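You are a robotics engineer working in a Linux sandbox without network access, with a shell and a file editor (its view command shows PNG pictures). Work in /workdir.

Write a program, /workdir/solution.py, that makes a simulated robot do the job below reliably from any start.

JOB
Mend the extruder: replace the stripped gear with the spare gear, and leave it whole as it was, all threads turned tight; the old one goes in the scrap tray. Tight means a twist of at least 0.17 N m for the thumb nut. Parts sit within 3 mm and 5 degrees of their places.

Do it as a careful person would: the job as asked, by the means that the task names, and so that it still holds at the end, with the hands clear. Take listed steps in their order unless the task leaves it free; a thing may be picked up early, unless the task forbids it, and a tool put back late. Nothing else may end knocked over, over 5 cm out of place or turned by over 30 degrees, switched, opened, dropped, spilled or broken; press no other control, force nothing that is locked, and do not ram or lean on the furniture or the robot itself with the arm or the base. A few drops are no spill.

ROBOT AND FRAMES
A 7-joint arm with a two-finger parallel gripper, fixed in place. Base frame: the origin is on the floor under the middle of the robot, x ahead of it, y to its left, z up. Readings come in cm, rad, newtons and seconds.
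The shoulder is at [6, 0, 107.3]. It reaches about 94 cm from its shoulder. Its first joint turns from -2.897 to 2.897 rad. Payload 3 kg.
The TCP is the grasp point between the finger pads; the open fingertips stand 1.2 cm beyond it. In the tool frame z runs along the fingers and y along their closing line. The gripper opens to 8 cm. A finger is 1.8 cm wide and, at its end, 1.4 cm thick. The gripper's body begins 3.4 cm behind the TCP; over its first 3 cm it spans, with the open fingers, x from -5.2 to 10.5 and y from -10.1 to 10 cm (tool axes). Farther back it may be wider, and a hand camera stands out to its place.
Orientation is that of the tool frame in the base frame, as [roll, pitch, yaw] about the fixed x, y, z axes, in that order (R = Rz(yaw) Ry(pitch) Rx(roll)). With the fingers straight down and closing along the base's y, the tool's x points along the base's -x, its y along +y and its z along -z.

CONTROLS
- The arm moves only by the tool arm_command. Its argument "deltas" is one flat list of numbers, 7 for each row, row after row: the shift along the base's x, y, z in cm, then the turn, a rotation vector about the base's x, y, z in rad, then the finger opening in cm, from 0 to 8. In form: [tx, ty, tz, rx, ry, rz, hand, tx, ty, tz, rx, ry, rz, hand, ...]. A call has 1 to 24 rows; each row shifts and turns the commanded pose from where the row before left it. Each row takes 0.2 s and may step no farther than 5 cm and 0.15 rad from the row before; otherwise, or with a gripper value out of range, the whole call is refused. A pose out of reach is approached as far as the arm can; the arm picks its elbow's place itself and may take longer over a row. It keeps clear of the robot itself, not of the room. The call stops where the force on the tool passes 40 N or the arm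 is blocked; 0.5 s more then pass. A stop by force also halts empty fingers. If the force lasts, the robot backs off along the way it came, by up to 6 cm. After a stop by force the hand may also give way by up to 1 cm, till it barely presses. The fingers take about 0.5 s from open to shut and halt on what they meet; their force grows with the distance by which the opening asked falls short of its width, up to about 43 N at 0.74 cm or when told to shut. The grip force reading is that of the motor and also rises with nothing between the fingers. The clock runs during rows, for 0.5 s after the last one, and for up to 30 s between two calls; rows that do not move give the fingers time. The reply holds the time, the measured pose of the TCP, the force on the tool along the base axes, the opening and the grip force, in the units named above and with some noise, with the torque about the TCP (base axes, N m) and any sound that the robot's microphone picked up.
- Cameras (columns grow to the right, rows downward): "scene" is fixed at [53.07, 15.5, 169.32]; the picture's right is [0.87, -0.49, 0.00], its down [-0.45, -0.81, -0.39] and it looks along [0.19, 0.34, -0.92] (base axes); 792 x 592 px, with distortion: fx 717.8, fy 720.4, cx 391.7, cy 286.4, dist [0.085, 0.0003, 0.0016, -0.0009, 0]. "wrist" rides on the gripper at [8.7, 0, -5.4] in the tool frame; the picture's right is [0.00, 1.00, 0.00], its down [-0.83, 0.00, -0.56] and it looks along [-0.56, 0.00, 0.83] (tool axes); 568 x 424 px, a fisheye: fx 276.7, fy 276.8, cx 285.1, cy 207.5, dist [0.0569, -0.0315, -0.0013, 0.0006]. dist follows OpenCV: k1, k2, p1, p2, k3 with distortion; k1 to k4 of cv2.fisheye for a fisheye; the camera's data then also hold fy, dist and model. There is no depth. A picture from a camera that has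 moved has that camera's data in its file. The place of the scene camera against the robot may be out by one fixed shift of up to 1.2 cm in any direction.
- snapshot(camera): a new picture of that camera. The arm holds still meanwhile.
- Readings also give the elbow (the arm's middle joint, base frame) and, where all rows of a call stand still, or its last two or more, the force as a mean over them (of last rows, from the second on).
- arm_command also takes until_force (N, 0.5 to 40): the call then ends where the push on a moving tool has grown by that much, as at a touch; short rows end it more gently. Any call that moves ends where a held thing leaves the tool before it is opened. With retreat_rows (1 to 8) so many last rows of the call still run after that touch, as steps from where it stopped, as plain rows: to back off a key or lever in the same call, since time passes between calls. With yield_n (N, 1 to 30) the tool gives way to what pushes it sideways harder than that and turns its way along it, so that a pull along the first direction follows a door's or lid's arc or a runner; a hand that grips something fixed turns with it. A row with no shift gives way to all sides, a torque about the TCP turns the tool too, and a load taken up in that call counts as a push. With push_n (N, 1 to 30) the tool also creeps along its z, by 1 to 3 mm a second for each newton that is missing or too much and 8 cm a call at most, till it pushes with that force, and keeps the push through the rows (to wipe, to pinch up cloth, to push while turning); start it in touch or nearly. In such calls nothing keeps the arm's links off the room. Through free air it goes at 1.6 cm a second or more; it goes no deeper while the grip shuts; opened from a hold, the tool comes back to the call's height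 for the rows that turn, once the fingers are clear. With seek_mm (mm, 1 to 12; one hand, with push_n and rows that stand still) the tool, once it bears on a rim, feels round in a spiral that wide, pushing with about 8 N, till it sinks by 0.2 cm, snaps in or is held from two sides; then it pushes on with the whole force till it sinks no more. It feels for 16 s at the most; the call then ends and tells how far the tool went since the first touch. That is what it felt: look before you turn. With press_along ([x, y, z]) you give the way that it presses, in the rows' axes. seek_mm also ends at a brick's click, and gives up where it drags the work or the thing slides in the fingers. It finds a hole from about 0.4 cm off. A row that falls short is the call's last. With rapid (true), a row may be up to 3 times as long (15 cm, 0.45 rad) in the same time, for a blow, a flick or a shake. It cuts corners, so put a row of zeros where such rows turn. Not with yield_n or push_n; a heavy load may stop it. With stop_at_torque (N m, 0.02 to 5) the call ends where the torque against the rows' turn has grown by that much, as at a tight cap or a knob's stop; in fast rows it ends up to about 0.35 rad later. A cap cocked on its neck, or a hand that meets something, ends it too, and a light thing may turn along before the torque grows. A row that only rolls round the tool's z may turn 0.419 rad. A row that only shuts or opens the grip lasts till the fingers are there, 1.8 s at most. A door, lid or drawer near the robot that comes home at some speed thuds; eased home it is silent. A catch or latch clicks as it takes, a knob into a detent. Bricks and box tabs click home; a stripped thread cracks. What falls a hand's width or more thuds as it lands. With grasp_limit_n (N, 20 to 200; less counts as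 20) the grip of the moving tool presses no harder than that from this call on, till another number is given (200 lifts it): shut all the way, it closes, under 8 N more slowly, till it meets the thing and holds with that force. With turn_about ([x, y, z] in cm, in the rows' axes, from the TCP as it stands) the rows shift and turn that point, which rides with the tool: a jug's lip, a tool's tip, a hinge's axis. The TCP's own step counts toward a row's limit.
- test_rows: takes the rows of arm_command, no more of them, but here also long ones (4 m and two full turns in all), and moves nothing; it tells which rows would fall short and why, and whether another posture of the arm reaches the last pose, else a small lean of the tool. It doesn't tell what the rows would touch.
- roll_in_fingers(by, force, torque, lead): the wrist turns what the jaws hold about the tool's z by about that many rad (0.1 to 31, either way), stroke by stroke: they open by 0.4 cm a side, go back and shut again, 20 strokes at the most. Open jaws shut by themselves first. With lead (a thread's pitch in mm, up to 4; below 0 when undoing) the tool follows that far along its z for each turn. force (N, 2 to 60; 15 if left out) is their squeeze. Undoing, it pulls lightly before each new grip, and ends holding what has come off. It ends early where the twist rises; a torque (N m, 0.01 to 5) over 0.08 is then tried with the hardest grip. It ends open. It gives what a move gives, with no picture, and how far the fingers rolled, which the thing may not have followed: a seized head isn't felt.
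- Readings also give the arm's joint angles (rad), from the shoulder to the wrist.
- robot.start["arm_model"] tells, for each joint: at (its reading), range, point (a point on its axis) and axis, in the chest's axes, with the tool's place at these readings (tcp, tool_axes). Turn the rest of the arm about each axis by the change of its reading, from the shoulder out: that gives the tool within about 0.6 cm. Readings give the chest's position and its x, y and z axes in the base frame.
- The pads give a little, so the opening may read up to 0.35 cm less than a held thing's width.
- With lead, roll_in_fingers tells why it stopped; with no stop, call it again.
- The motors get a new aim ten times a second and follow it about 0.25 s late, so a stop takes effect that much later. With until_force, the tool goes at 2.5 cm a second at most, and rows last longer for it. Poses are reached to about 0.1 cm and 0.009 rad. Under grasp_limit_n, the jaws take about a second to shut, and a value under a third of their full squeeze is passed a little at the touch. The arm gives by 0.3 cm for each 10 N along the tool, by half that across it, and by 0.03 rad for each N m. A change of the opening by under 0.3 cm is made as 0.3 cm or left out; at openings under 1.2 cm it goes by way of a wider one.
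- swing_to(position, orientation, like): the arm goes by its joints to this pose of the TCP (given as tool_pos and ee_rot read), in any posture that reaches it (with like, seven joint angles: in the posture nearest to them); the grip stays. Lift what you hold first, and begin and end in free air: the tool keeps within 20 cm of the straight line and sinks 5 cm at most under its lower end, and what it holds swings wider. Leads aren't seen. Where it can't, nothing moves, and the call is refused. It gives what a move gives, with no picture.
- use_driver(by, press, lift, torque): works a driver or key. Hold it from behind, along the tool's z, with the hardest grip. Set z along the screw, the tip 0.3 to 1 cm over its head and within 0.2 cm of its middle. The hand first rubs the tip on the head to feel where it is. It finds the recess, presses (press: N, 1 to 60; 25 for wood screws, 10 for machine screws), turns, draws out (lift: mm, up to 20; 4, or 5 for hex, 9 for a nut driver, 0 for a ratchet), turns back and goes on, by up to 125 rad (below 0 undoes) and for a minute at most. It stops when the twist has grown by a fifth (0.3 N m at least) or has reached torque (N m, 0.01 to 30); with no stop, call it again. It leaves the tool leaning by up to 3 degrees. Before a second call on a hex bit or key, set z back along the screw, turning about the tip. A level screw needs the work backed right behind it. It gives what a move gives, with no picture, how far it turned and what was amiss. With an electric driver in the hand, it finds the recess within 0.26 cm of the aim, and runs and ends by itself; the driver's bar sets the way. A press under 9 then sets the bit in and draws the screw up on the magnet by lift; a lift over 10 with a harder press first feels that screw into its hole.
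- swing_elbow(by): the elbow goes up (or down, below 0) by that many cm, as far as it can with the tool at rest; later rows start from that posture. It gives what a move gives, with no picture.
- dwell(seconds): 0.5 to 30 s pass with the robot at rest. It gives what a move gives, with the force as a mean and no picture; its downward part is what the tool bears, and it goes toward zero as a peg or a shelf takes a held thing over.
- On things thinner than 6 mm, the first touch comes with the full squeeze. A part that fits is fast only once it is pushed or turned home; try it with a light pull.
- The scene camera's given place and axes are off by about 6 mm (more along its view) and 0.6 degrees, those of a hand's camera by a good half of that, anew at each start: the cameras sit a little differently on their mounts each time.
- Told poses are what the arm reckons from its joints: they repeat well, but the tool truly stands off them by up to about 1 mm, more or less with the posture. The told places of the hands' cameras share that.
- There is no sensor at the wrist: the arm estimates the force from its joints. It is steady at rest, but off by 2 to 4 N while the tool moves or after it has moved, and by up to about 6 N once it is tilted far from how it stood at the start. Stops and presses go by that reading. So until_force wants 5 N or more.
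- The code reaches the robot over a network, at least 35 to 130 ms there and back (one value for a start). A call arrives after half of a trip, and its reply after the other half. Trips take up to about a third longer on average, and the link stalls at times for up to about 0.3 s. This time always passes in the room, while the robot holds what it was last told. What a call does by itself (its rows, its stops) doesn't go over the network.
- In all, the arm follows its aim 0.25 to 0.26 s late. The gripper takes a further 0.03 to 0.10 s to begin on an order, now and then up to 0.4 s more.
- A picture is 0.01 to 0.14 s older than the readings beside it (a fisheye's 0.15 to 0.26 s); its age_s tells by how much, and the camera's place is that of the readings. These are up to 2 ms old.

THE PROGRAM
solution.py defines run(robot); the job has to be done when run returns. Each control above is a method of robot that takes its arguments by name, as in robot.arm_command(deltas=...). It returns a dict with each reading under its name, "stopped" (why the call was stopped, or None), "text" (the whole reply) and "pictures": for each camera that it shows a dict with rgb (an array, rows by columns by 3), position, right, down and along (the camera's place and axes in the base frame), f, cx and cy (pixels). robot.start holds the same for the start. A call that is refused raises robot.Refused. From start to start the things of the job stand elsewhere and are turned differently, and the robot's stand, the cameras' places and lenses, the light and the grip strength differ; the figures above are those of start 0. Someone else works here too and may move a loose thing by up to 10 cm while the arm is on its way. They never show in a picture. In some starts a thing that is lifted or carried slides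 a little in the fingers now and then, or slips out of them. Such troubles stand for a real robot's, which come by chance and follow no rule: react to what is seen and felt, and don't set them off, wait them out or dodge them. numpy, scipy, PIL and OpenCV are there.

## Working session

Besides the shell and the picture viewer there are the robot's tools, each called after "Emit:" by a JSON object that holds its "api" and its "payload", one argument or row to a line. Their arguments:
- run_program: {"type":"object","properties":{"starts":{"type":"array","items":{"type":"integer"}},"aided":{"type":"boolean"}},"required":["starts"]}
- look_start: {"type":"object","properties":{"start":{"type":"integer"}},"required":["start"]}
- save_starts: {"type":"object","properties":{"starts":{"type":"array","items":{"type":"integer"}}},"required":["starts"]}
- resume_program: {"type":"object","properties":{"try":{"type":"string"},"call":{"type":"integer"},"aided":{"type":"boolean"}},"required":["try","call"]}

Start 0 reads:
time_s: 0.0
tool_pos: [34.41, 37.82, 104.82]
ee_rot: [3.141, 0.0, 3.14]
ft_force: [-0.3, 0.1, 0.2]
torque: [-0.02, -0.03, 0.0]
grip_width: 8.0
finger_force: 0.1
joint angles: [0.908, -0.195, 0.019, 2.353, 0.003, 0.986, 0.925]
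elbow: [7.09, 1.58, 139.92]
chest position: [0.01, 0.0, 107.3]
chest axes: [[1.0, 0.0, 0.0], [0.0, 1.0, 0.0], [0.0, 0.0, 1.0]]
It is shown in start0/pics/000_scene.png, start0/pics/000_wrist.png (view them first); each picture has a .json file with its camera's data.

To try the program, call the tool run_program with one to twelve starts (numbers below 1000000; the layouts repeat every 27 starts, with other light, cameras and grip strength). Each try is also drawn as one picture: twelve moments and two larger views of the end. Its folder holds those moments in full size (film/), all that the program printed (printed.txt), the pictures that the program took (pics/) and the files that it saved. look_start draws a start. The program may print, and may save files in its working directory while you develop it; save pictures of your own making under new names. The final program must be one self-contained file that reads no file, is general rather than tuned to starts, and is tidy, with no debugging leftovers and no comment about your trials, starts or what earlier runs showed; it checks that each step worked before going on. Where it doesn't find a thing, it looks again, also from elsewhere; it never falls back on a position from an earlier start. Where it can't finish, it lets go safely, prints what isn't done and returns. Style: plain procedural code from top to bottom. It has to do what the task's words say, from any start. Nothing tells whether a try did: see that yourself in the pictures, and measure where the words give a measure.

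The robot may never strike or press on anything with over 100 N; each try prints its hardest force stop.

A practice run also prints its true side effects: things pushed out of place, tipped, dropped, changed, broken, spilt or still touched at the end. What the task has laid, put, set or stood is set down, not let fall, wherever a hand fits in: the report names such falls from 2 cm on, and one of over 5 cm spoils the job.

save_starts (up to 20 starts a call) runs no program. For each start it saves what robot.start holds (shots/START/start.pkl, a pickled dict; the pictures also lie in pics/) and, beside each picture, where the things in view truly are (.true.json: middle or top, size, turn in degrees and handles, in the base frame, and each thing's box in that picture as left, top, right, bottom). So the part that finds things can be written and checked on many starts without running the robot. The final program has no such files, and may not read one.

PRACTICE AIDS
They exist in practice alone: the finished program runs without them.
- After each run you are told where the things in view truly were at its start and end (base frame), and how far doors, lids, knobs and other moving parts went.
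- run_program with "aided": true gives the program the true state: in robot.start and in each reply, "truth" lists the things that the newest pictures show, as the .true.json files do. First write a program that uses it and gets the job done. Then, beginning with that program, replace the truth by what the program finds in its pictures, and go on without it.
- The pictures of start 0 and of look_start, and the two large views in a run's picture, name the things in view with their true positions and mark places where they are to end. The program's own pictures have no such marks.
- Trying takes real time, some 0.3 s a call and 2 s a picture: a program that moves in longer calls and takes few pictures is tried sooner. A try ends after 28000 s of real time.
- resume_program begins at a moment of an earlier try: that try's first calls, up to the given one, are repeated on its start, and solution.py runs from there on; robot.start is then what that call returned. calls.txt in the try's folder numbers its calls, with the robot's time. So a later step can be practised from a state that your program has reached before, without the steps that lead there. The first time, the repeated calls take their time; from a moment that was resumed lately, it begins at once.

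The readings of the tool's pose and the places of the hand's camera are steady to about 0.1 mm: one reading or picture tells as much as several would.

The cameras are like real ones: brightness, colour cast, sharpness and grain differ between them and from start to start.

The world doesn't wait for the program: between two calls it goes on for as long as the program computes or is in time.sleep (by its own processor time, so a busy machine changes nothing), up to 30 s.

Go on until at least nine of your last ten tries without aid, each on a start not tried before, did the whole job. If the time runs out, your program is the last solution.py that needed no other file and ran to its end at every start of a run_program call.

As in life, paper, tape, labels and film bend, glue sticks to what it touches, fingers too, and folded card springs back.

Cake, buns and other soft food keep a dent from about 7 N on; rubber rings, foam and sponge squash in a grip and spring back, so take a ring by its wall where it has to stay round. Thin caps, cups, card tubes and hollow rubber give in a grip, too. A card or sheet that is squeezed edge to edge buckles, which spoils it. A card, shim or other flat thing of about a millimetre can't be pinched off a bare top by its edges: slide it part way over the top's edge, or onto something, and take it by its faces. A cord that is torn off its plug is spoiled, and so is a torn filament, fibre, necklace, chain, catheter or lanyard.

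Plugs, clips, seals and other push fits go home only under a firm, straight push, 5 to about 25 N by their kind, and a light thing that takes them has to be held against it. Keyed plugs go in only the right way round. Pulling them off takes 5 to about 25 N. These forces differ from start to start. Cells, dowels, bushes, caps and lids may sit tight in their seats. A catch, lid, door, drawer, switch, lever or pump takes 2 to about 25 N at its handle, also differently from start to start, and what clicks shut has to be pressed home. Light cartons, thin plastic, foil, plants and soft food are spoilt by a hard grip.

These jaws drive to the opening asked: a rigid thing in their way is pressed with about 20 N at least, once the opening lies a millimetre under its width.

```bash
cd /workdir; ls -laR . | head -50; cat start0/pics/*.json; nproc; free -g; python3 -c "import cv2, scipy, numpy; print(cv2.__version__, scipy.__version__, numpy.__version__)"; pip list 2>/dev/null
```

```text
.:
total 16
drwxr-xr-x  4 agent agent 4096 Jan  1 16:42 .
drwxr-xr-x 22 root  root  4096 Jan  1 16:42 ..
drwxr-xr-x  2 agent agent 4096 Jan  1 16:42 pics
drwxr-xr-x  3 agent agent 4096 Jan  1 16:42 start0

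./pics:
total 8
drwxr-xr-x 2 agent agent 4096 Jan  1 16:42 .
drwxr-xr-x 4 agent agent 4096 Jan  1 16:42 ..

./start0:
total 12
drwxr-xr-x 3 agent agent 4096 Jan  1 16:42 .
drwxr-xr-x 4 agent agent 4096 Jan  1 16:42 ..
drwxr-xr-x 2 agent agent 4096 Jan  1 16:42 pics

./start0/pics:
total 1092
drwxr-xr-x 2 agent agent   4096 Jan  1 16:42 .
drwxr-xr-x 3 agent agent   4096 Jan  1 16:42 ..
-rw-r--r-- 1 agent agent    272 Jan  1  1970 000_scene.json
-rw-r--r-- 1 agent agent 738350 Jan  1  1970 000_scene.png
-rw-r--r-- 1 agent agent    269 Jan  1  1970 000_wrist.json
-rw-r--r-- 1 agent agent 356604 Jan  1  1970 000_wrist.png
{"position": [53.07, 15.5, 169.32], "right": [0.8739, -0.4861, 0.0], "down": [-0.4486, -0.8064, -0.3852], "along": [0.1873, 0.3367, -0.9228], "f": 717.8, "cx": 391.7, "cy": 286.4, "fy": 720.4, "dist": [0.085, 0.0003, 0.0016, -0.0009, 0], "model": "radial", "age_s": 0.063}{"position": [25.74, 37.82, 110.2], "right": [0.0022, 1.0, -0.0002], "down": [0.8264, -0.0018, 0.563], "along": [0.563, -0.0014, -0.8264], "f": 276.7, "cx": 285.1, "cy": 207.5, "fy": 276.8, "dist": [0.0569, -0.0315, -0.0013, 0.0006], "model": "fisheye", "age_s": 0.246}2
               total        used        free      shared  buff/cache   available
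Mem:               3           0           3           0           0           3
Swap:              0           0           0
4.12.0 1.16.1 2.3.5
```

View /workdir/start0/pics/000_scene.png

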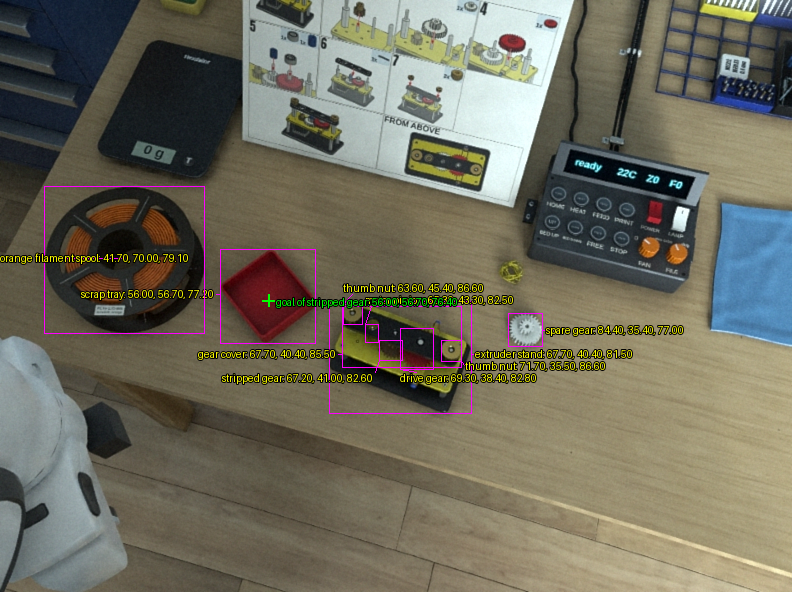

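View /workdir/start0/pics/000_wrist.png

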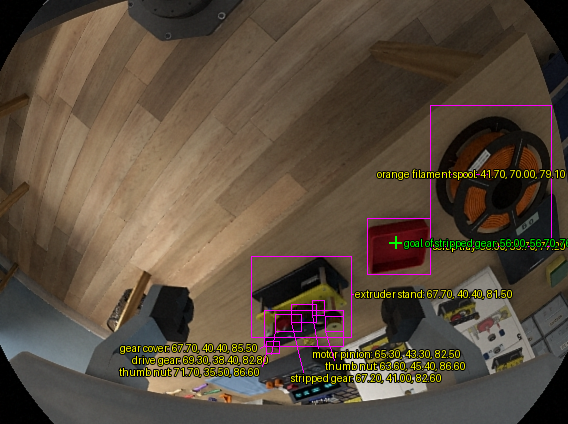

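Emit:
{"api": "save_starts", "payload": {
  "starts": [0,1,2,3,4,5,6,7,8,9,10,11,12,13,14,15,16,17,18,19]
}}

```text
shots/0: start.pkl, pics/000_scene.true.json, pics/000_wrist.true.json
shots/1: start.pkl, pics/000_scene.true.json, pics/000_wrist.true.json
shots/2: start.pkl, pics/000_scene.true.json, pics/000_wrist.true.json
shots/3: start.pkl, pics/000_scene.true.json, pics/000_wrist.true.json
shots/4: start.pkl, pics/000_scene.true.json, pics/000_wrist.true.json
shots/5: start.pkl, pics/000_scene.true.json, pics/000_wrist.true.json
shots/6: start.pkl, pics/000_scene.true.json, pics/000_wrist.true.json
shots/7: start.pkl, pics/000_scene.true.json, pics/000_wrist.true.json
shots/8: start.pkl, pics/000_scene.true.json, pics/000_wrist.true.json
shots/9: start.pkl, pics/000_scene.true.json, pics/000_wrist.true.json
shots/10: start.pkl, pics/000_scene.true.json, pics/000_wrist.true.json
shots/11: start.pkl, pics/000_scene.true.json, pics/000_wrist.true.json
shots/12: start.pkl, pics/000_scene.true.json, pics/000_wrist.true.json
shots/13: start.pkl, pics/000_scene.true.json, pics/000_wrist.true.json
shots/14: start.pkl, pics/000_scene.true.json, pics/000_wrist.true.json
shots/15: start.pkl, pics/000_scene.true.json, pics/000_wrist.true.json
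shots/16: start.pkl, pics/000_scene.true.json, pics/000_wrist.true.json
shots/17: start.pkl, pics/000_scene.true.json, pics/000_wrist.true.json
shots/18: start.pkl, pics/000_scene.true.json, pics/000_wrist.true.json
shots/19: start.pkl, pics/000_scene.true.json, pics/000_wrist.true.json
```

```bash
cd /workdir; ls -R shots | head -30; cat shots/0/pics/*.true.json; python3 -c "
import pickle
d=pickle.load(open('shots/0/start.pkl','rb'))
for k,v in d.items():
    if k=='pictures':
        for c,p in v.items(): print(c,{a:(b if a!='rgb' else b.shape) for a,b in p.items()})
    else: print(k,v)
"
```

```text
shots:
0
1
10
11
12
13
14
15
16
17
18
19
2
3
4
5
6
7
8
9

shots/0:
pics
start.pkl

shots/0/pics:
000_scene.json
000_scene.png
000_scene.true.json
{"time_s": 0.0, "things": [{"name": "extruder stand", "centre": [67.7, 40.4, 81.5], "size": [17.0, 10.0, 11.0], "yaw": -51.0, "tilt": 0, "foot_top_z": [76.0, 87.0], "box": [329, 301, 471, 413]}, {"name": "motor pinion", "centre": [65.3, 43.3, 82.5], "size": [2.1, 2.1, 1.9], "yaw": -51.0, "tilt": 0, "foot_top_z": [81.6, 83.5], "box": [365, 324, 378, 342]}, {"name": "spare gear", "centre": [84.4, 35.4, 77.0], "size": [4.5, 4.5, 2.0], "yaw": -51.0, "tilt": 0, "foot_top_z": [76.0, 78.0], "box": [508, 313, 542, 346]}, {"name": "drive gear", "centre": [69.3, 38.4, 82.8], "size": [5.1, 5.1, 2.5], "yaw": -51.0, "tilt": 0, "foot_top_z": [81.6, 84.1], "box": [400, 328, 433, 369]}, {"name": "gear cover", "centre": [67.7, 40.4, 85.5], "size": [15.2, 3.0, 0.8], "yaw": -51.0, "tilt": 0, "foot_top_z": [85.1, 85.9], "box": [342, 306, 461, 367]}, {"name": "thumb nut", "centre": [63.6, 45.4, 86.6], "size": [2.4, 2.4, 1.4], "yaw": -51.0, "tilt": 0, "foot_top_z": [85.9, 87.3], "box": [343, 304, 362, 324]}, {"name": "thumb nut", "centre": [71.7,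 35.5, 86.6], "size": [2.4, 2.4, 1.4], "yaw": -51.0, "tilt": 0, "foot_top_z": [85.9, 87.3], "box": [441, 340, 461, 361]}, {"name": "stripped gear", "centre": [67.2, 41.0, 82.6], "size": [4.5, 4.5, 2.0], "yaw": -51.0, "tilt": 0, "foot_top_z": [81.6, 83.6], "box": [379, 340, 402, 360]}, {"name": "scrap tray", "top": [56.0, 56.7, 76.4], "size": [8.2, 9.2], "yaw": -169.0}, {"name": "scrap tray", "centre": [56.0, 56.7, 77.2], "size": [9.0, 10.0, 2.5], "yaw": -169.0, "tilt": 0, "foot_top_z": [76.0, 78.5], "box": [220, 249, 315, 343]}, {"name": "orange filament spool", "centre": [41.7, 70.0, 79.1], "size": [19.0, 19.0, 6.2], "yaw": -30.0, "tilt": 0, "foot_top_z": [76.0, 82.2], "box": [44, 186, 204, 333]}]}{"time_s": 0.0, "things": [{"name": "extruder stand", "centre": [67.7, 40.4, 81.5], "size": [17.0, 10.0, 11.0], "yaw": -51.0, "tilt": 0, "foot_top_z": [76.0, 87.0], "box": [251, 256, 351, 337]}, {"name": "motor pinion", "centre": [65.3, 43.3, 82.5], "size": [2.1, 2.1, 1.9], "yaw": -51.0, "tilt": 0, "foot_top_z": [81.6, 83.5], "box": [312, 300, 324, 315]}, {"name": "spare gear", "centre": [84.4, 35.4, 77.0], "size": [4.5, 4.5, 2.0], "yaw": -51.0, "tilt": 0, "foot_top_z": [76.0, 78.0]}, {"name": "drive gear", "centre": [69.3, 38.4, 82.8], "size": [5.1, 5.1, 2.5], "yaw": -51.0, "tilt": 0, "foot_top_z": [81.6, 84.1], "box": [275, 314, 301, 331]}, {"name": "gear cover", "centre": [67.7, 40.4, 85.5], "size": [15.2, 3.0, 0.8], "yaw": -51.0, "tilt": 0, "foot_top_z": [85.1, 85.9], "box": [264, 310, 343, 346]}, {"name": "thumb nut", "centre": [63.6, 45.4, 86.6], "size": [2.4, 2.4, 1.4], "yaw": -51.0, "tilt": 0, "foot_top_z": [85.9, 87.3], "box": [325, 316, 343, 331]}, {"name": "thumb nut", "centre": [71.7, 35.5, 86.6], "size": [2.4, 2.4, 1.4], "yaw": -51.0, "tilt": 0, "foot_top_z": [85.9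, 87.3], "box": [266, 341, 279, 353]}, {"name": "stripped gear", "centre": [67.2, 41.0, 82.6], "size": [4.5, 4.5, 2.0], "yaw": -51.0, "tilt": 0, "foot_top_z": [81.6, 83.6], "box": [291, 304, 316, 322]}, {"name": "scrap tray", "top": [56.0, 56.7, 76.4], "size": [8.2, 9.2], "yaw": -169.0}, {"name": "scrap tray", "centre": [56.0, 56.7, 77.2], "size": [9.0, 10.0, 2.5], "yaw": -169.0, "tilt": 0, "foot_top_z": [76.0, 78.5], "box": [367, 218, 430, 274]}, {"name": "orange filament spool", "centre": [41.7, 70.0, 79.1], "size": [19.0, 19.0, 6.2], "yaw": -30.0, "tilt": 0, "foot_top_z": [76.0, 82.2], "box": [430, 105, 551, 246]}]}stopped None
text time_s: 0.0
tool_pos: [34.41, 37.82, 104.82]
ee_rot: [3.141, 0.0, 3.14]
ft_force: [-0.3, 0.1, 0.2]
torque: [-0.02, -0.03, 0.0]
grip_width: 8.0
finger_force: 0.1
joint angles: [0.908, -0.195, 0.019, 2.353, 0.003, 0.986, 0.925]
elbow: [7.09, 1.58, 139.92]
chest position: [0.01, 0.0, 107.3]
chest axes: [[1.0, 0.0, 0.0], [0.0, 1.0, 0.0], [0.0, 0.0, 1.0]]
time_s 0.0
tool_pos [34.41, 37.82, 104.82]
ee_rot [3.141, 0.0, 3.14]
ft_force [-0.3, 0.1, 0.2]
torque [-0.02, -0.03, 0.0]
grip_width 8.0
finger_force 0.1
joint angles [0.908, -0.195, 0.019, 2.353, 0.003, 0.986, 0.925]
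elbow [7.09, 1.58, 139.92]
chest position [0.01, 0.0, 107.3]
chest axes [[1.0, 0.0, 0.0], [0.0, 1.0, 0.0], [0.0, 0.0, 1.0]]
scene {'position': array([ 53.07,  15.5 , 169.32]), 'right': array([ 0.8739, -0.4861,  0.    ]), 'down': array([-0.4486, -0.8064, -0.3852]), 'along': array([ 0.1873,  0.3367, -0.9228]), 'f': 717.8, 'cx': 391.7, 'cy': 286.4, 'fy': 720.4, 'dist': array([ 0.085 ,  0.0003,  0.0016, -0.0009,  0.    ]), 'model': 'radial', 'age_s': 0.063, 'rgb': (592, 792, 3)}
wrist {'position': array([ 25.74,  37.82, 110.2 ]), 'right': array([ 2.2e-03,  1.0e+00, -2.0e-04]), 'down': array([ 0.8264, -0.0018,  0.563 ]), 'along': array([ 0.563 , -0.0014, -0.8264]), 'f': 276.7, 'cx': 285.1, 'cy': 207.5, 'fy': 276.8, 'dist': array([ 0.0569, -0.0315, -0.0013,  0.0006]), 'model': 'fisheye', 'age_s': 0.246, 'rgb': (424, 568, 3)}
arm_model {'at': [0.90722, -0.196, 0.01885, 2.35235, 0.00349, 0.98559, 0.92485], 'range': [[-2.86234, 2.86234], [-1.72788, 1.72788], [-2.86234, 2.86234], [0.10472, 3.03687], [-2.86234, 2.86234], [-0.57596, 3.12414], [-3.64774, 2.07694]], 'point': [[6.0, 0.0, 0.0], [6.0, 0.0, 0.0], [2.21, -4.85, 31.0], [7.07, 1.62, 32.6], [29.1, 30.81, 18.25], [29.1, 30.81, 18.25], [34.4, 37.82, 7.55]], 'axis': [[0.0, 0.0, 1.0], [-0.7878, 0.6159, 0.0], [-0.1199, -0.1534, 0.9809], [-0.7991, 0.6012, -0.0037], [0.5027, 0.6647, -0.5527], [-0.7979, 0.6028, -0.0007], [0.0004, -0.0007, -1.0]], 'slides': [False, False, False, False, False, False, False], 'tcp': [34.41, 37.81, -2.45], 'tool_axes': [[-1.0, 0.001, -0.0004], [0.001, 1.0, -0.0007], [0.0004, -0.0007, -1.0]]}
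```

Emit:
{"api": "save_starts", "payload": {
  "starts": [20,21,22,23,24,25,26,27,28,29,30,31,32,33,34,35,36,37,38,39]
}}

```text
shots/20: start.pkl, pics/000_scene.true.json, pics/000_wrist.true.json
shots/21: start.pkl, pics/000_scene.true.json, pics/000_wrist.true.json
shots/22: start.pkl, pics/000_scene.true.json, pics/000_wrist.true.json
shots/23: start.pkl, pics/000_scene.true.json, pics/000_wrist.true.json
shots/24: start.pkl, pics/000_scene.true.json, pics/000_wrist.true.json
shots/25: start.pkl, pics/000_scene.true.json, pics/000_wrist.true.json
shots/26: start.pkl, pics/000_scene.true.json, pics/000_wrist.true.json
shots/27: start.pkl, pics/000_scene.true.json, pics/000_wrist.true.json
shots/28: start.pkl, pics/000_scene.true.json, pics/000_wrist.true.json
shots/29: start.pkl, pics/000_scene.true.json, pics/000_wrist.true.json
shots/30: start.pkl, pics/000_scene.true.json, pics/000_wrist.true.json
shots/31: start.pkl, pics/000_scene.true.json, pics/000_wrist.true.json
shots/32: start.pkl, pics/000_scene.true.json, pics/000_wrist.true.json
shots/33: start.pkl, pics/000_scene.true.json, pics/000_wrist.true.json
shots/34: start.pkl, pics/000_scene.true.json, pics/000_wrist.true.json
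shots/35: start.pkl, pics/000_scene.true.json, pics/000_wrist.true.json
shots/36: start.pkl, pics/000_scene.true.json, pics/000_wrist.true.json
shots/37: start.pkl, pics/000_scene.true.json, pics/000_wrist.true.json
shots/38: start.pkl, pics/000_scene.true.json, pics/000_wrist.true.json
shots/39: start.pkl, pics/000_scene.true.json, pics/000_wrist.true.json
```

```bash
cd /workdir; python3 -c "
import json,pickle
for s in range(40):
    t=json.load(open(f'shots/{s}/pics/000_scene.true.json'))
    d=pickle.load(open(f'shots/{s}/start.pkl','rb'))
    print(s, d['tool_pos'], d['ee_rot'], d['chest position'], d['pictures']['scene']['position'], d['pictures']['scene']['rgb'].shape, d['pictures']['wrist']['rgb'].shape, d['pictures']['wrist']['model'])
    for x in t['things']:
        if 'centre' in x: print('    ',x['name'],x['centre'],x['size'],x['yaw'],x['foot_top_z'])
" | head -250
```

```text
0 [34.41, 37.82, 104.82] [3.141, 0.0, 3.14] [0.01, 0.0, 107.3] [ 53.07  15.5  169.32] (592, 792, 3) (424, 568, 3) fisheye
     extruder stand [67.7, 40.4, 81.5] [17.0, 10.0, 11.0] -51.0 [76.0, 87.0]
     motor pinion [65.3, 43.3, 82.5] [2.1, 2.1, 1.9] -51.0 [81.6, 83.5]
     spare gear [84.4, 35.4, 77.0] [4.5, 4.5, 2.0] -51.0 [76.0, 78.0]
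     drive gear [69.3, 38.4, 82.8] [5.1, 5.1, 2.5] -51.0 [81.6, 84.1]
     gear cover [67.7, 40.4, 85.5] [15.2, 3.0, 0.8] -51.0 [85.1, 85.9]
     thumb nut [63.6, 45.4, 86.6] [2.4, 2.4, 1.4] -51.0 [85.9, 87.3]
     thumb nut [71.7, 35.5, 86.6] [2.4, 2.4, 1.4] -51.0 [85.9, 87.3]
     stripped gear [67.2, 41.0, 82.6] [4.5, 4.5, 2.0] -51.0 [81.6, 83.6]
     scrap tray [56.0, 56.7, 77.2] [9.0, 10.0, 2.5] -169.0 [76.0, 78.5]
     orange filament spool [41.7, 70.0, 79.1] [19.0, 19.0, 6.2] -30.0 [76.0, 82.2]
1 [34.44, 44.13, 108.56] [-3.141, 0.0, 3.142] [-0.01, 0.02, 107.3] [ 44.84  23.16 173.9 ] (592, 792, 3) (424, 568, 3) fisheye
     extruder stand [50.6, 49.6, 81.5] [17.0, 10.0, 11.0] -23.0 [76.0, 87.0]
     motor pinion [47.1, 51.1, 82.5] [2.1, 2.1, 1.9] -23.0 [81.6, 83.5]
     spare gear [62.1, 24.0, 77.0] [4.5, 4.5, 2.0] 65.0 [76.0, 78.0]
     drive gear [53.0, 48.6, 82.8] [5.1, 5.1, 2.5] -23.0 [81.6, 84.1]
     gear cover [50.6, 49.6, 85.5] [15.2, 3.0, 0.8] -23.0 [85.1, 85.9]
     thumb nut [44.8, 52.2, 86.6] [2.4, 2.4, 1.4] -23.0 [85.9, 87.3]
     thumb nut [56.5, 47.1, 86.6] [2.4, 2.4, 1.4] -23.0 [85.9, 87.3]
     stripped gear [49.9, 49.9, 82.6] [4.5, 4.5, 2.0] -23.0 [81.6, 83.6]
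     scrap tray [32.5, 59.4, 77.2] [9.0, 10.0, 2.5] -45.0 [76.0, 78.5]
     orange filament spool [24.0, 73.5, 79.1] [19.0, 19.0, 6.2] -30.0 [76.0, 82.2]
2 [-20.79, 35.46, 103.25] [-3.141, -0.002, 3.14] [-0.0, -0.02, 107.29] [-20.54  41.38 173.01] (592, 792, 3) (424, 568, 3) fisheye
     extruder stand [24.3, 75.0, 81.5] [17.0, 10.0, 11.0] -40.0 [76.0, 87.0]
     motor pinion [21.4, 77.5, 82.5] [2.1, 2.1, 1.9] -40.0 [81.6, 83.5]
     spare gear [13.1, 60.0, 77.0] [4.5, 4.5, 2.0] 175.0 [76.0, 78.0]
     drive gear [26.2, 73.3, 82.8] [5.1, 5.1, 2.5] -40.0 [81.6, 84.1]
     gear cover [24.3, 75.0, 85.5] [15.2, 3.0, 0.8] -40.0 [85.1, 85.9]
     thumb nut [19.4, 79.1, 86.6] [2.4, 2.4, 1.4] -40.0 [85.9, 87.3]
     thumb nut [29.1, 70.8, 86.6] [2.4, 2.4, 1.4] -40.0 [85.9, 87.3]
     stripped gear [23.7, 75.5, 82.6] [4.5, 4.5, 2.0] -40.0 [81.6, 83.6]
3 [13.53, 38.37, 111.07] [3.142, 0.0, -3.142] [-0.0, -0.0, 107.29] [ 22.55  46.89 176.29] (592, 792, 3) (424, 568, 3) fisheye
     extruder stand [39.4, 67.9, 81.5] [17.0, 10.0, 11.0] -38.0 [76.0, 87.0]
     motor pinion [36.4, 70.3, 82.5] [2.1, 2.1, 1.9] -38.0 [81.6, 83.5]
     spare gear [51.9, 41.7, 77.0] [4.5, 4.5, 2.0] -159.0 [76.0, 78.0]
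     drive gear [41.3, 66.3, 82.8] [5.1, 5.1, 2.5] -38.0 [81.6, 84.1]
     gear cover [39.4, 67.9, 85.5] [15.2, 3.0, 0.8] -38.0 [85.1, 85.9]
     thumb nut [34.3, 71.9, 86.6] [2.4, 2.4, 1.4] -38.0 [85.9, 87.3]
     thumb nut [44.4, 63.9, 86.6] [2.4, 2.4, 1.4] -38.0 [85.9, 87.3]
     stripped gear [38.7, 68.4, 82.6] [4.5, 4.5, 2.0] -38.0 [81.6, 83.6]
     scrap tray [28.6, 57.4, 77.2] [9.0, 10.0, 2.5] -160.0 [76.0, 78.5]
4 [37.57, 40.56, 113.53] [-3.142, 0.0, -3.14] [0.0, 0.0, 107.3] [  5.7   55.7  198.32] (592, 792, 3) (424, 568, 3) fisheye
     extruder stand [57.1, 58.2, 81.5] [17.0, 10.0, 11.0] -42.0 [76.0, 87.0]
     motor pinion [54.2, 60.7, 82.5] [2.1, 2.1, 1.9] -42.0 [81.6, 83.5]
     spare gear [63.7, 43.9, 77.0] [4.5, 4.5, 2.0] -132.0 [76.0, 78.0]
     drive gear [59.0, 56.5, 82.8] [5.1, 5.1, 2.5] -42.0 [81.6, 84.1]
     gear cover [57.1, 58.2, 85.5] [15.2, 3.0, 0.8] -42.0 [85.1, 85.9]
     thumb nut [52.3, 62.4, 86.6] [2.4, 2.4, 1.4] -42.0 [85.9, 87.3]
     thumb nut [61.8, 53.9, 86.6] [2.4, 2.4, 1.4] -42.0 [85.9, 87.3]
     stripped gear [56.5, 58.7, 82.6] [4.5, 4.5, 2.0] -42.0 [81.6, 83.6]
5 [39.57, 30.29, 103.64] [-3.14, 0.0, -3.142] [0.01, 0.01, 107.3] [ 48.99  49.37 172.1 ] (592, 792, 3) (424, 568, 3) fisheye
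     extruder stand [74.1, 30.4, 81.5] [17.0, 10.0, 11.0] -115.0 [76.0, 87.0]
     motor pinion [75.7, 33.8, 82.5] [2.1, 2.1, 1.9] -115.0 [81.6, 83.5]
     spare gear [56.7, 28.1, 77.0] [4.5, 4.5, 2.0] 148.0 [76.0, 78.0]
     drive gear [73.0, 28.1, 82.8] [5.1, 5.1, 2.5] -115.0 [81.6, 84.1]
     gear cover [74.1, 30.4, 85.5] [15.2, 3.0, 0.8] -115.0 [85.1, 85.9]
     thumb nut [76.9, 36.2, 86.6] [2.4, 2.4, 1.4] -115.0 [85.9, 87.3]
     thumb nut [71.4, 24.6, 86.6] [2.4, 2.4, 1.4] -115.0 [85.9, 87.3]
     stripped gear [74.4, 31.1, 82.6] [4.5, 4.5, 2.0] -115.0 [81.6, 83.6]
     scrap tray [60.0, 49.0, 77.2] [9.0, 10.0, 2.5] -90.0 [76.0, 78.5]
6 [7.98, 54.86, 103.57] [3.142, 0.0, -3.14] [0.01, 0.01, 107.3] [ 36.2   36.25 172.59] (592, 792, 3) (424, 568, 3) fisheye
     extruder stand [51.7, 47.9, 81.5] [17.0, 10.0, 11.0] 9.0 [76.0, 87.0]
     motor pinion [47.9, 47.3, 82.5] [2.1, 2.1, 1.9] 9.0 [81.6, 83.5]
     spare gear [65.7, 39.7, 77.0] [4.5, 4.5, 2.0] -110.0 [76.0, 78.0]
     drive gear [54.2, 48.3, 82.8] [5.1, 5.1, 2.5] 9.0 [81.6, 84.1]
     gear cover [51.7, 47.9, 85.5] [15.2, 3.0, 0.8] 9.0 [85.1, 85.9]
     thumb nut [45.3, 46.9, 86.6] [2.4, 2.4, 1.4] 9.0 [85.9, 87.3]
     thumb nut [58.0, 48.9, 86.6] [2.4, 2.4, 1.4] 9.0 [85.9, 87.3]
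     stripped gear [50.9, 47.8, 82.6] [4.5, 4.5, 2.0] 9.0 [81.6, 83.6]
     orange filament spool [24.0, 73.5, 79.1] [19.0, 19.0, 6.2] -30.0 [76.0, 82.2]
     scrap tray [32.5, 59.4, 77.2] [9.0, 10.0, 2.5] -45.0 [76.0, 78.5]
7 [33.64, 43.72, 105.65] [-3.141, -0.002, 3.141] [0.01, -0.0, 107.3] [ 50.41  17.96 168.62] (592, 792, 3) (424, 568, 3) fisheye
     extruder stand [52.6, 41.2, 81.5] [17.0, 10.0, 11.0] -28.0 [76.0, 87.0]
     motor pinion [49.2, 42.9, 82.5] [2.1, 2.1, 1.9] -28.0 [81.6, 83.5]
     spare gear [68.7, 37.6, 77.0] [4.5, 4.5, 2.0] 31.0 [76.0, 78.0]
     drive gear [54.8, 40.0, 82.8] [5.1, 5.1, 2.5] -28.0 [81.6, 84.1]
     gear cover [52.6, 41.2, 85.5] [15.2, 3.0, 0.8] -28.0 [85.1, 85.9]
     thumb nut [46.9, 44.2, 86.6] [2.4, 2.4, 1.4] -28.0 [85.9, 87.3]
     thumb nut [58.2, 38.2, 86.6] [2.4, 2.4, 1.4] -28.0 [85.9, 87.3]
     stripped gear [51.9, 41.5, 82.6] [4.5, 4.5, 2.0] -28.0 [81.6, 83.6]
     scrap tray [39.6, 52.3, 77.2] [9.0, 10.0, 2.5] -45.0 [76.0, 78.5]
     orange filament spool [31.1, 66.5, 79.1] [19.0, 19.0, 6.2] -30.0 [76.0, 82.2]
8 [14.87, 51.73, 106.08] [3.142, 0.0, -3.14] [0.01, 0.0, 107.31] [  0.75  76.23 151.91] (592, 792, 3) (424, 568, 3) fisheye
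     extruder stand [61.1, 52.4, 81.5] [17.0, 10.0, 11.0] -69.0 [76.0, 87.0]
     motor pinion [59.7, 55.9, 82.5] [2.1, 2.1, 1.9] -69.0 [81.6, 83.5]
     spare gear [71.6, 38.1, 77.0] [4.5, 4.5, 2.0] -30.0 [76.0, 78.0]
     drive gear [62.0, 50.0, 82.8] [5.1, 5.1, 2.5] -69.0 [81.6, 84.1]
     gear cover [61.1, 52.4, 85.5] [15.2, 3.0, 0.8] -69.0 [85.1, 85.9]
     thumb nut [58.8, 58.3, 86.6] [2.4, 2.4, 1.4] -69.0 [85.9, 87.3]
     thumb nut [63.3, 46.4, 86.6] [2.4, 2.4, 1.4] -69.0 [85.9, 87.3]
     stripped gear [60.8, 53.1, 82.6] [4.5, 4.5, 2.0] -69.0 [81.6, 83.6]
     orange filament spool [31.1, 73.5, 79.1] [19.0, 19.0, 6.2] -30.0 [76.0, 82.2]
     scrap tray [39.6, 59.4, 77.2] [9.0, 10.0, 2.5] -45.0 [76.0, 78.5]
9 [38.92, 12.97, 106.38] [3.142, 0.0, -3.14] [-0.01, 0.0, 107.28] [ 35.96  41.78 178.43] (592, 792, 3) (424, 568, 3) fisheye
     extruder stand [49.9, 61.5, 81.5] [17.0, 10.0, 11.0] 16.0 [76.0, 87.0]
     motor pinion [46.2, 60.4, 82.5] [2.1, 2.1, 1.9] 16.0 [81.6, 83.5]
     spare gear [63.9, 37.7, 77.0] [4.5, 4.5, 2.0] 144.0 [76.0, 78.0]
     drive gear [52.3, 62.1, 82.8] [5.1, 5.1, 2.5] 16.0 [81.6, 84.1]
     axle spacer [49.1, 61.2, 84.3] [1.4, 1.4, 1.4] 16.0 [83.6, 85.0]
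     thrust bearing [52.3, 62.1, 84.5] [2.2, 2.2, 0.9] 16.0 [84.1, 85.0]
     gear cover [49.9, 61.5, 85.5] [15.2, 3.0, 0.8] 16.0 [85.1, 85.9]
     thumb nut [43.7, 59.7, 86.6] [2.4, 2.4, 1.4] 16.0 [85.9, 87.3]
     thumb nut [56.0, 63.2, 86.6] [2.4, 2.4, 1.4] 16.0 [85.9, 87.3]
     stripped gear [49.1, 61.2, 82.6] [4.5, 4.5, 2.0] 16.0 [81.6, 83.6]
10 [44.52, 30.59, 106.96] [3.141, 0.0, 3.14] [-0.01, -0.01, 107.3] [ 26.53  71.26 166.79] (592, 792, 3) (424, 568, 3) fisheye
     extruder stand [59.5, 50.8, 81.5] [17.0, 10.0, 11.0] -77.0 [76.0, 87.0]
     motor pinion [58.6, 54.5, 82.5] [2.1, 2.1, 1.9] -77.0 [81.6, 83.5]
     spare gear [52.4, 29.4, 77.0] [4.5, 4.5, 2.0] 162.0 [76.0, 78.0]
     drive gear [60.1, 48.4, 82.8] [5.1, 5.1, 2.5] -77.0 [81.6, 84.1]
     gear cover [59.5, 50.8, 85.5] [15.2, 3.0, 0.8] -77.0 [85.1, 85.9]
     thumb nut [58.0, 57.1, 86.6] [2.4, 2.4, 1.4] -77.0 [85.9, 87.3]
     thumb nut [61.0, 44.6, 86.6] [2.4, 2.4, 1.4] -77.0 [85.9, 87.3]
     stripped gear [59.3, 51.6, 82.6] [4.5, 4.5, 2.0] -77.0 [81.6, 83.6]
     scrap tray [44.3, 47.2, 77.2] [9.0, 10.0, 2.5] -128.0 [76.0, 78.5]
     tangled failed print [62.5, 29.0, 76.7] [3.4, 3.4, 1.5] -90.0 [76.0, 77.5]Traceback (most recent call last):
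  File "<string>", line 8, in <module>
    if 'centre' in x: print('    ',x['name'],x['centre'],x['size'],x['yaw'],x['foot_top_z'])
                                                         ~^^^^^^^^
KeyError: 'size'
```

View /workdir/shots/0/pics/000_scene.png

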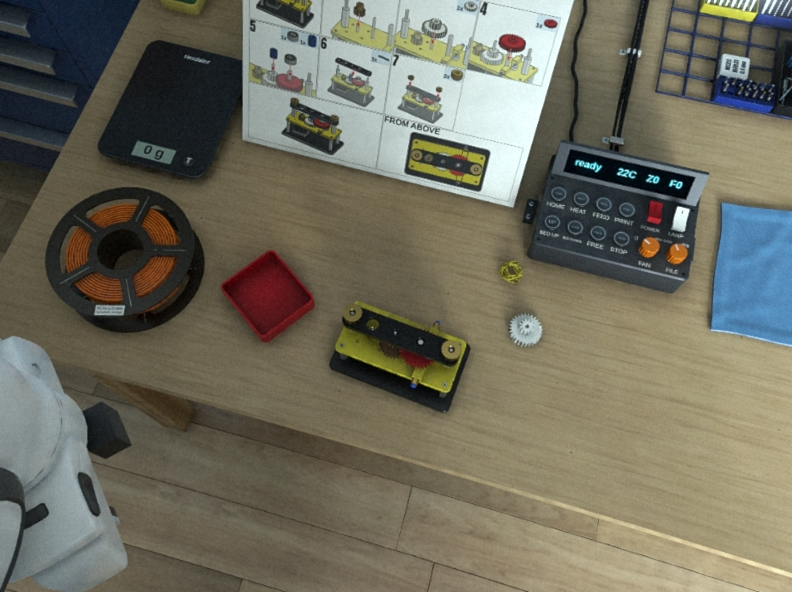

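```bash
cd /workdir; cat > summ.py <<'E'
import json,pickle,numpy as np,collections
names=collections.Counter()
for s in range(40):
    t=json.load(open(f'shots/{s}/pics/000_scene.true.json'))
    t2=json.load(open(f'shots/{s}/pics/000_wrist.true.json'))
    d=pickle.load(open(f'shots/{s}/start.pkl','rb'))
    T={}
    for x in t['things']+t2['things']:
        names[x['name']]+=1
        if 'centre' in x: T[x['name']]=x
    f=lambda n:(T[n]['centre'][:2],T[n].get('yaw'), 'box' in T[n]) if n in T else None
    st=T['extruder stand']
    print(s,'tool',np.round(d['tool_pos']),'cam',np.round(d['pictures']['scene']['position']),'stand',st['centre'],st['yaw'],'r=%.0f'%np.hypot(st['centre'][0]-6,st['centre'][1]),'spare',f('spare gear'),'tray',f('scrap tray'))
print(names)
E
python3 summ.py
python3 - <<'E'
from PIL import Image
for k in range(3):
    W=Image.new('RGB',(3*660,3*493))
    for i in range(9):
        W.paste(Image.open(f'/workdir/shots/{k*9+i}/pics/000_scene.png').resize((660,493)),((i%3)*660,(i//3)*493))
    W.save(f'/workdir/pics/m{k}.jpg',quality=90)
E
```

```text
0 tool [ 34.  38. 105.] cam [ 53.  16. 169.] stand [67.7, 40.4, 81.5] -51.0 r=74 spare ([84.4, 35.4], -51.0, False) tray ([56.0, 56.7], -169.0, True)
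1 tool [ 34.  44. 109.] cam [ 45.  23. 174.] stand [50.6, 49.6, 81.5] -23.0 r=67 spare ([62.1, 24.0], 65.0, True) tray ([32.5, 59.4], -45.0, True)
2 tool [-21.  35. 103.] cam [-21.  41. 173.] stand [24.3, 75.0, 81.5] -40.0 r=77 spare ([13.1, 60.0], 175.0, False) tray None
3 tool [ 14.  38. 111.] cam [ 23.  47. 176.] stand [39.4, 67.9, 81.5] -38.0 r=76 spare ([51.9, 41.7], -159.0, True) tray ([28.6, 57.4], -160.0, True)
4 tool [ 38.  41. 114.] cam [  6.  56. 198.] stand [57.1, 58.2, 81.5] -42.0 r=77 spare ([63.7, 43.9], -132.0, True) tray None
5 tool [ 40.  30. 104.] cam [ 49.  49. 172.] stand [74.1, 30.4, 81.5] -115.0 r=75 spare ([56.7, 28.1], 148.0, True) tray ([60.0, 49.0], -90.0, True)
6 tool [  8.  55. 104.] cam [ 36.  36. 173.] stand [51.7, 47.9, 81.5] 9.0 r=66 spare ([65.7, 39.7], -110.0, True) tray ([32.5, 59.4], -45.0, True)
7 tool [ 34.  44. 106.] cam [ 50.  18. 169.] stand [52.6, 41.2, 81.5] -28.0 r=62 spare ([68.7, 37.6], 31.0, False) tray ([39.6, 52.3], -45.0, True)
8 tool [ 15.  52. 106.] cam [  1.  76. 152.] stand [61.1, 52.4, 81.5] -69.0 r=76 spare ([71.6, 38.1], -30.0, True) tray ([39.6, 59.4], -45.0, True)
9 tool [ 39.  13. 106.] cam [ 36.  42. 178.] stand [49.9, 61.5, 81.5] 16.0 r=76 spare ([63.9, 37.7], 144.0, True) tray None
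10 tool [ 45.  31. 107.] cam [ 27.  71. 167.] stand [59.5, 50.8, 81.5] -77.0 r=74 spare ([52.4, 29.4], 162.0, True) tray ([44.3, 47.2], -128.0, True)
11 tool [ 40.  27. 106.] cam [ 25.  45. 169.] stand [52.1, 61.0, 81.5] -35.0 r=76 spare ([64.1, 50.7], -36.0, True) tray None
12 tool [ 23.  31. 104.] cam [ 28.  35. 170.] stand [64.9, 47.8, 81.5] -43.0 r=76 spare ([55.0, 40.0], -168.0, True) tray ([43.1, 55.9], -45.0, True)
13 tool [ 40.   7. 109.] cam [ 71. -34. 139.] stand [67.6, 45.2, 81.5] 8.0 r=76 spare ([69.6, 19.9], -149.0, True) tray None
14 tool [ 43.   9. 104.] cam [ 34.  26. 175.] stand [56.8, 60.2, 81.5] -54.0 r=79 spare ([58.5, 36.1], -149.0, True) tray None
15 tool [ 28.  40. 113.] cam [  8.  58. 173.] stand [41.1, 64.8, 81.5] -46.0 r=74 spare ([52.6, 34.4], 121.0, True) tray ([32.9, 46.6], 44.0, True)
16 tool [ 16.  52. 104.] cam [ 15.  15. 171.] stand [60.0, 38.4, 81.5] -34.0 r=66 spare ([44.5, 26.7], -10.0, True) tray None
17 tool [ 49.   9. 105.] cam [ 33.  24. 173.] stand [64.1, 47.4, 81.5] -51.0 r=75 spare ([80.0, 43.1], 6.0, True) tray None
18 tool [ 41.  37. 105.] cam [ 36.  40. 174.] stand [59.8, 56.9, 81.5] 7.0 r=78 spare ([74.4, 38.1], 168.0, True) tray ([39.6, 59.4], -45.0, True)
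19 tool [ 10.  54. 104.] cam [ 27.  34. 172.] stand [55.0, 53.4, 81.5] -46.0 r=72 spare ([66.8, 31.5], 72.0, True) tray ([32.5, 59.4], -45.0, True)
20 tool [ 20.  48. 108.] cam [ 31.  46. 171.] stand [57.4, 60.3, 81.5] -65.0 r=79 spare ([49.0, 49.8], -104.0, True) tray ([40.2, 55.8], 40.0, True)
21 tool [ 17.  47. 112.] cam [ 37.  35. 173.] stand [59.7, 51.1, 81.5] 11.0 r=74 spare ([63.3, 35.6], 126.0, True) tray ([39.6, 59.4], -45.0, True)
22 tool [ 41.  35. 106.] cam [  7.  39. 169.] stand [32.5, 64.8, 81.5] -2.0 r=70 spare ([54.1, 52.9], 135.0, True) tray ([16.0, 55.0], 0.0, True)
23 tool [  7.  42. 105.] cam [ 36.  46. 175.] stand [53.3, 64.9, 81.5] -49.0 r=80 spare ([41.3, 61.8], -179.0, True) tray None
24 tool [ 37.  31. 109.] cam [ 14.  47. 170.] stand [49.0, 57.6, 81.5] -92.0 r=72 spare ([61.2, 42.0], 2.0, True) tray None
25 tool [ 47.  11. 105.] cam [ 45.   7. 169.] stand [51.2, 37.1, 81.5] 3.0 r=58 spare ([64.1, 50.7], -132.0, True) tray None
26 tool [ 37.  33. 112.] cam [ 43.  37. 175.] stand [63.7, 50.9, 81.5] -24.0 r=77 spare ([72.4, 34.9], 78.0, True) tray None
27 tool [ 34.  45. 108.] cam [ 54.  25. 172.] stand [67.7, 40.4, 81.5] -51.0 r=74 spare ([84.4, 35.4], -51.0, False) tray ([56.0, 56.7], -169.0, True)
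28 tool [ 11.  40. 103.] cam [ 45.  20. 173.] stand [50.6, 49.6, 81.5] -23.0 r=67 spare ([62.1, 24.0], 65.0, True) tray ([32.5, 59.4], -45.0, True)
29 tool [-13.  47. 108.] cam [ -8.  60. 171.] stand [24.2, 75.0, 81.5] -40.0 r=77 spare ([13.1, 60.0], 175.0, True) tray None
30 tool [  4.  51. 111.] cam [ 19.  30. 172.] stand [39.3, 67.9, 81.5] -38.0 r=76 spare ([51.9, 41.7], -159.0, True) tray ([28.5, 57.4], -160.0, True)
31 tool [ 39.  14. 111.] cam [ 41.  40. 179.] stand [57.1, 58.2, 81.5] -42.0 r=77 spare ([63.7, 43.9], -132.0, True) tray None
32 tool [ 39. -13. 113.] cam [ 44.  25. 182.] stand [74.1, 30.4, 81.5] -115.0 r=75 spare ([56.7, 28.1], 148.0, True) tray None
33 tool [  5.  40. 110.] cam [ 46.  26. 177.] stand [51.7, 47.9, 81.5] 9.0 r=66 spare ([65.7, 39.7], -110.0, True) tray None
34 tool [ 46.  -3. 107.] cam [ 48.  22. 177.] stand [52.6, 41.2, 81.5] -28.0 r=62 spare ([68.7, 37.6], 31.0, True) tray None
35 tool [ 37.  39. 106.] cam [ 36.  33. 171.] stand [61.1, 52.4, 81.5] -69.0 r=76 spare ([71.6, 38.1], -30.0, True) tray ([39.6, 59.4], -45.0, True)
36 tool [ 47.  10. 104.] cam [ 33.  25. 174.] stand [49.9, 61.5, 81.5] 16.0 r=76 spare ([63.9, 37.7], 144.0, True) tray None
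37 tool [  9.  51. 105.] cam [ 30.  50. 176.] stand [59.5, 50.8, 81.5] -77.0 r=74 spare ([52.4, 29.4], 162.0, True) tray None
38 tool [ 12.  39. 111.] cam [ 35.  41. 176.] stand [52.1, 61.0, 81.5] -35.0 r=76 spare ([64.1, 50.7], -36.0, True) tray None
39 tool [ 32.  43. 111.] cam [ 45.  19. 167.] stand [64.9, 47.8, 81.5] -43.0 r=76 spare ([55.0, 39.9], -168.0, True) tray ([43.1, 55.9], -45.0, True)
Counter({'thumb nut': 160, 'scrap tray': 120, 'extruder stand': 80, 'motor pinion': 80, 'spare gear': 80, 'drive gear': 80, 'gear cover': 80, 'stripped gear': 80, 'orange filament spool': 26, 'thrust bearing': 20, 'axle spacer': 18, 'tangled failed print': 2, 'bed up button': 2, 'bed down button': 2, 'motors free button': 2, 'stop button': 2, 'fan dial': 2, 'kitchen scale tare button': 2})
```

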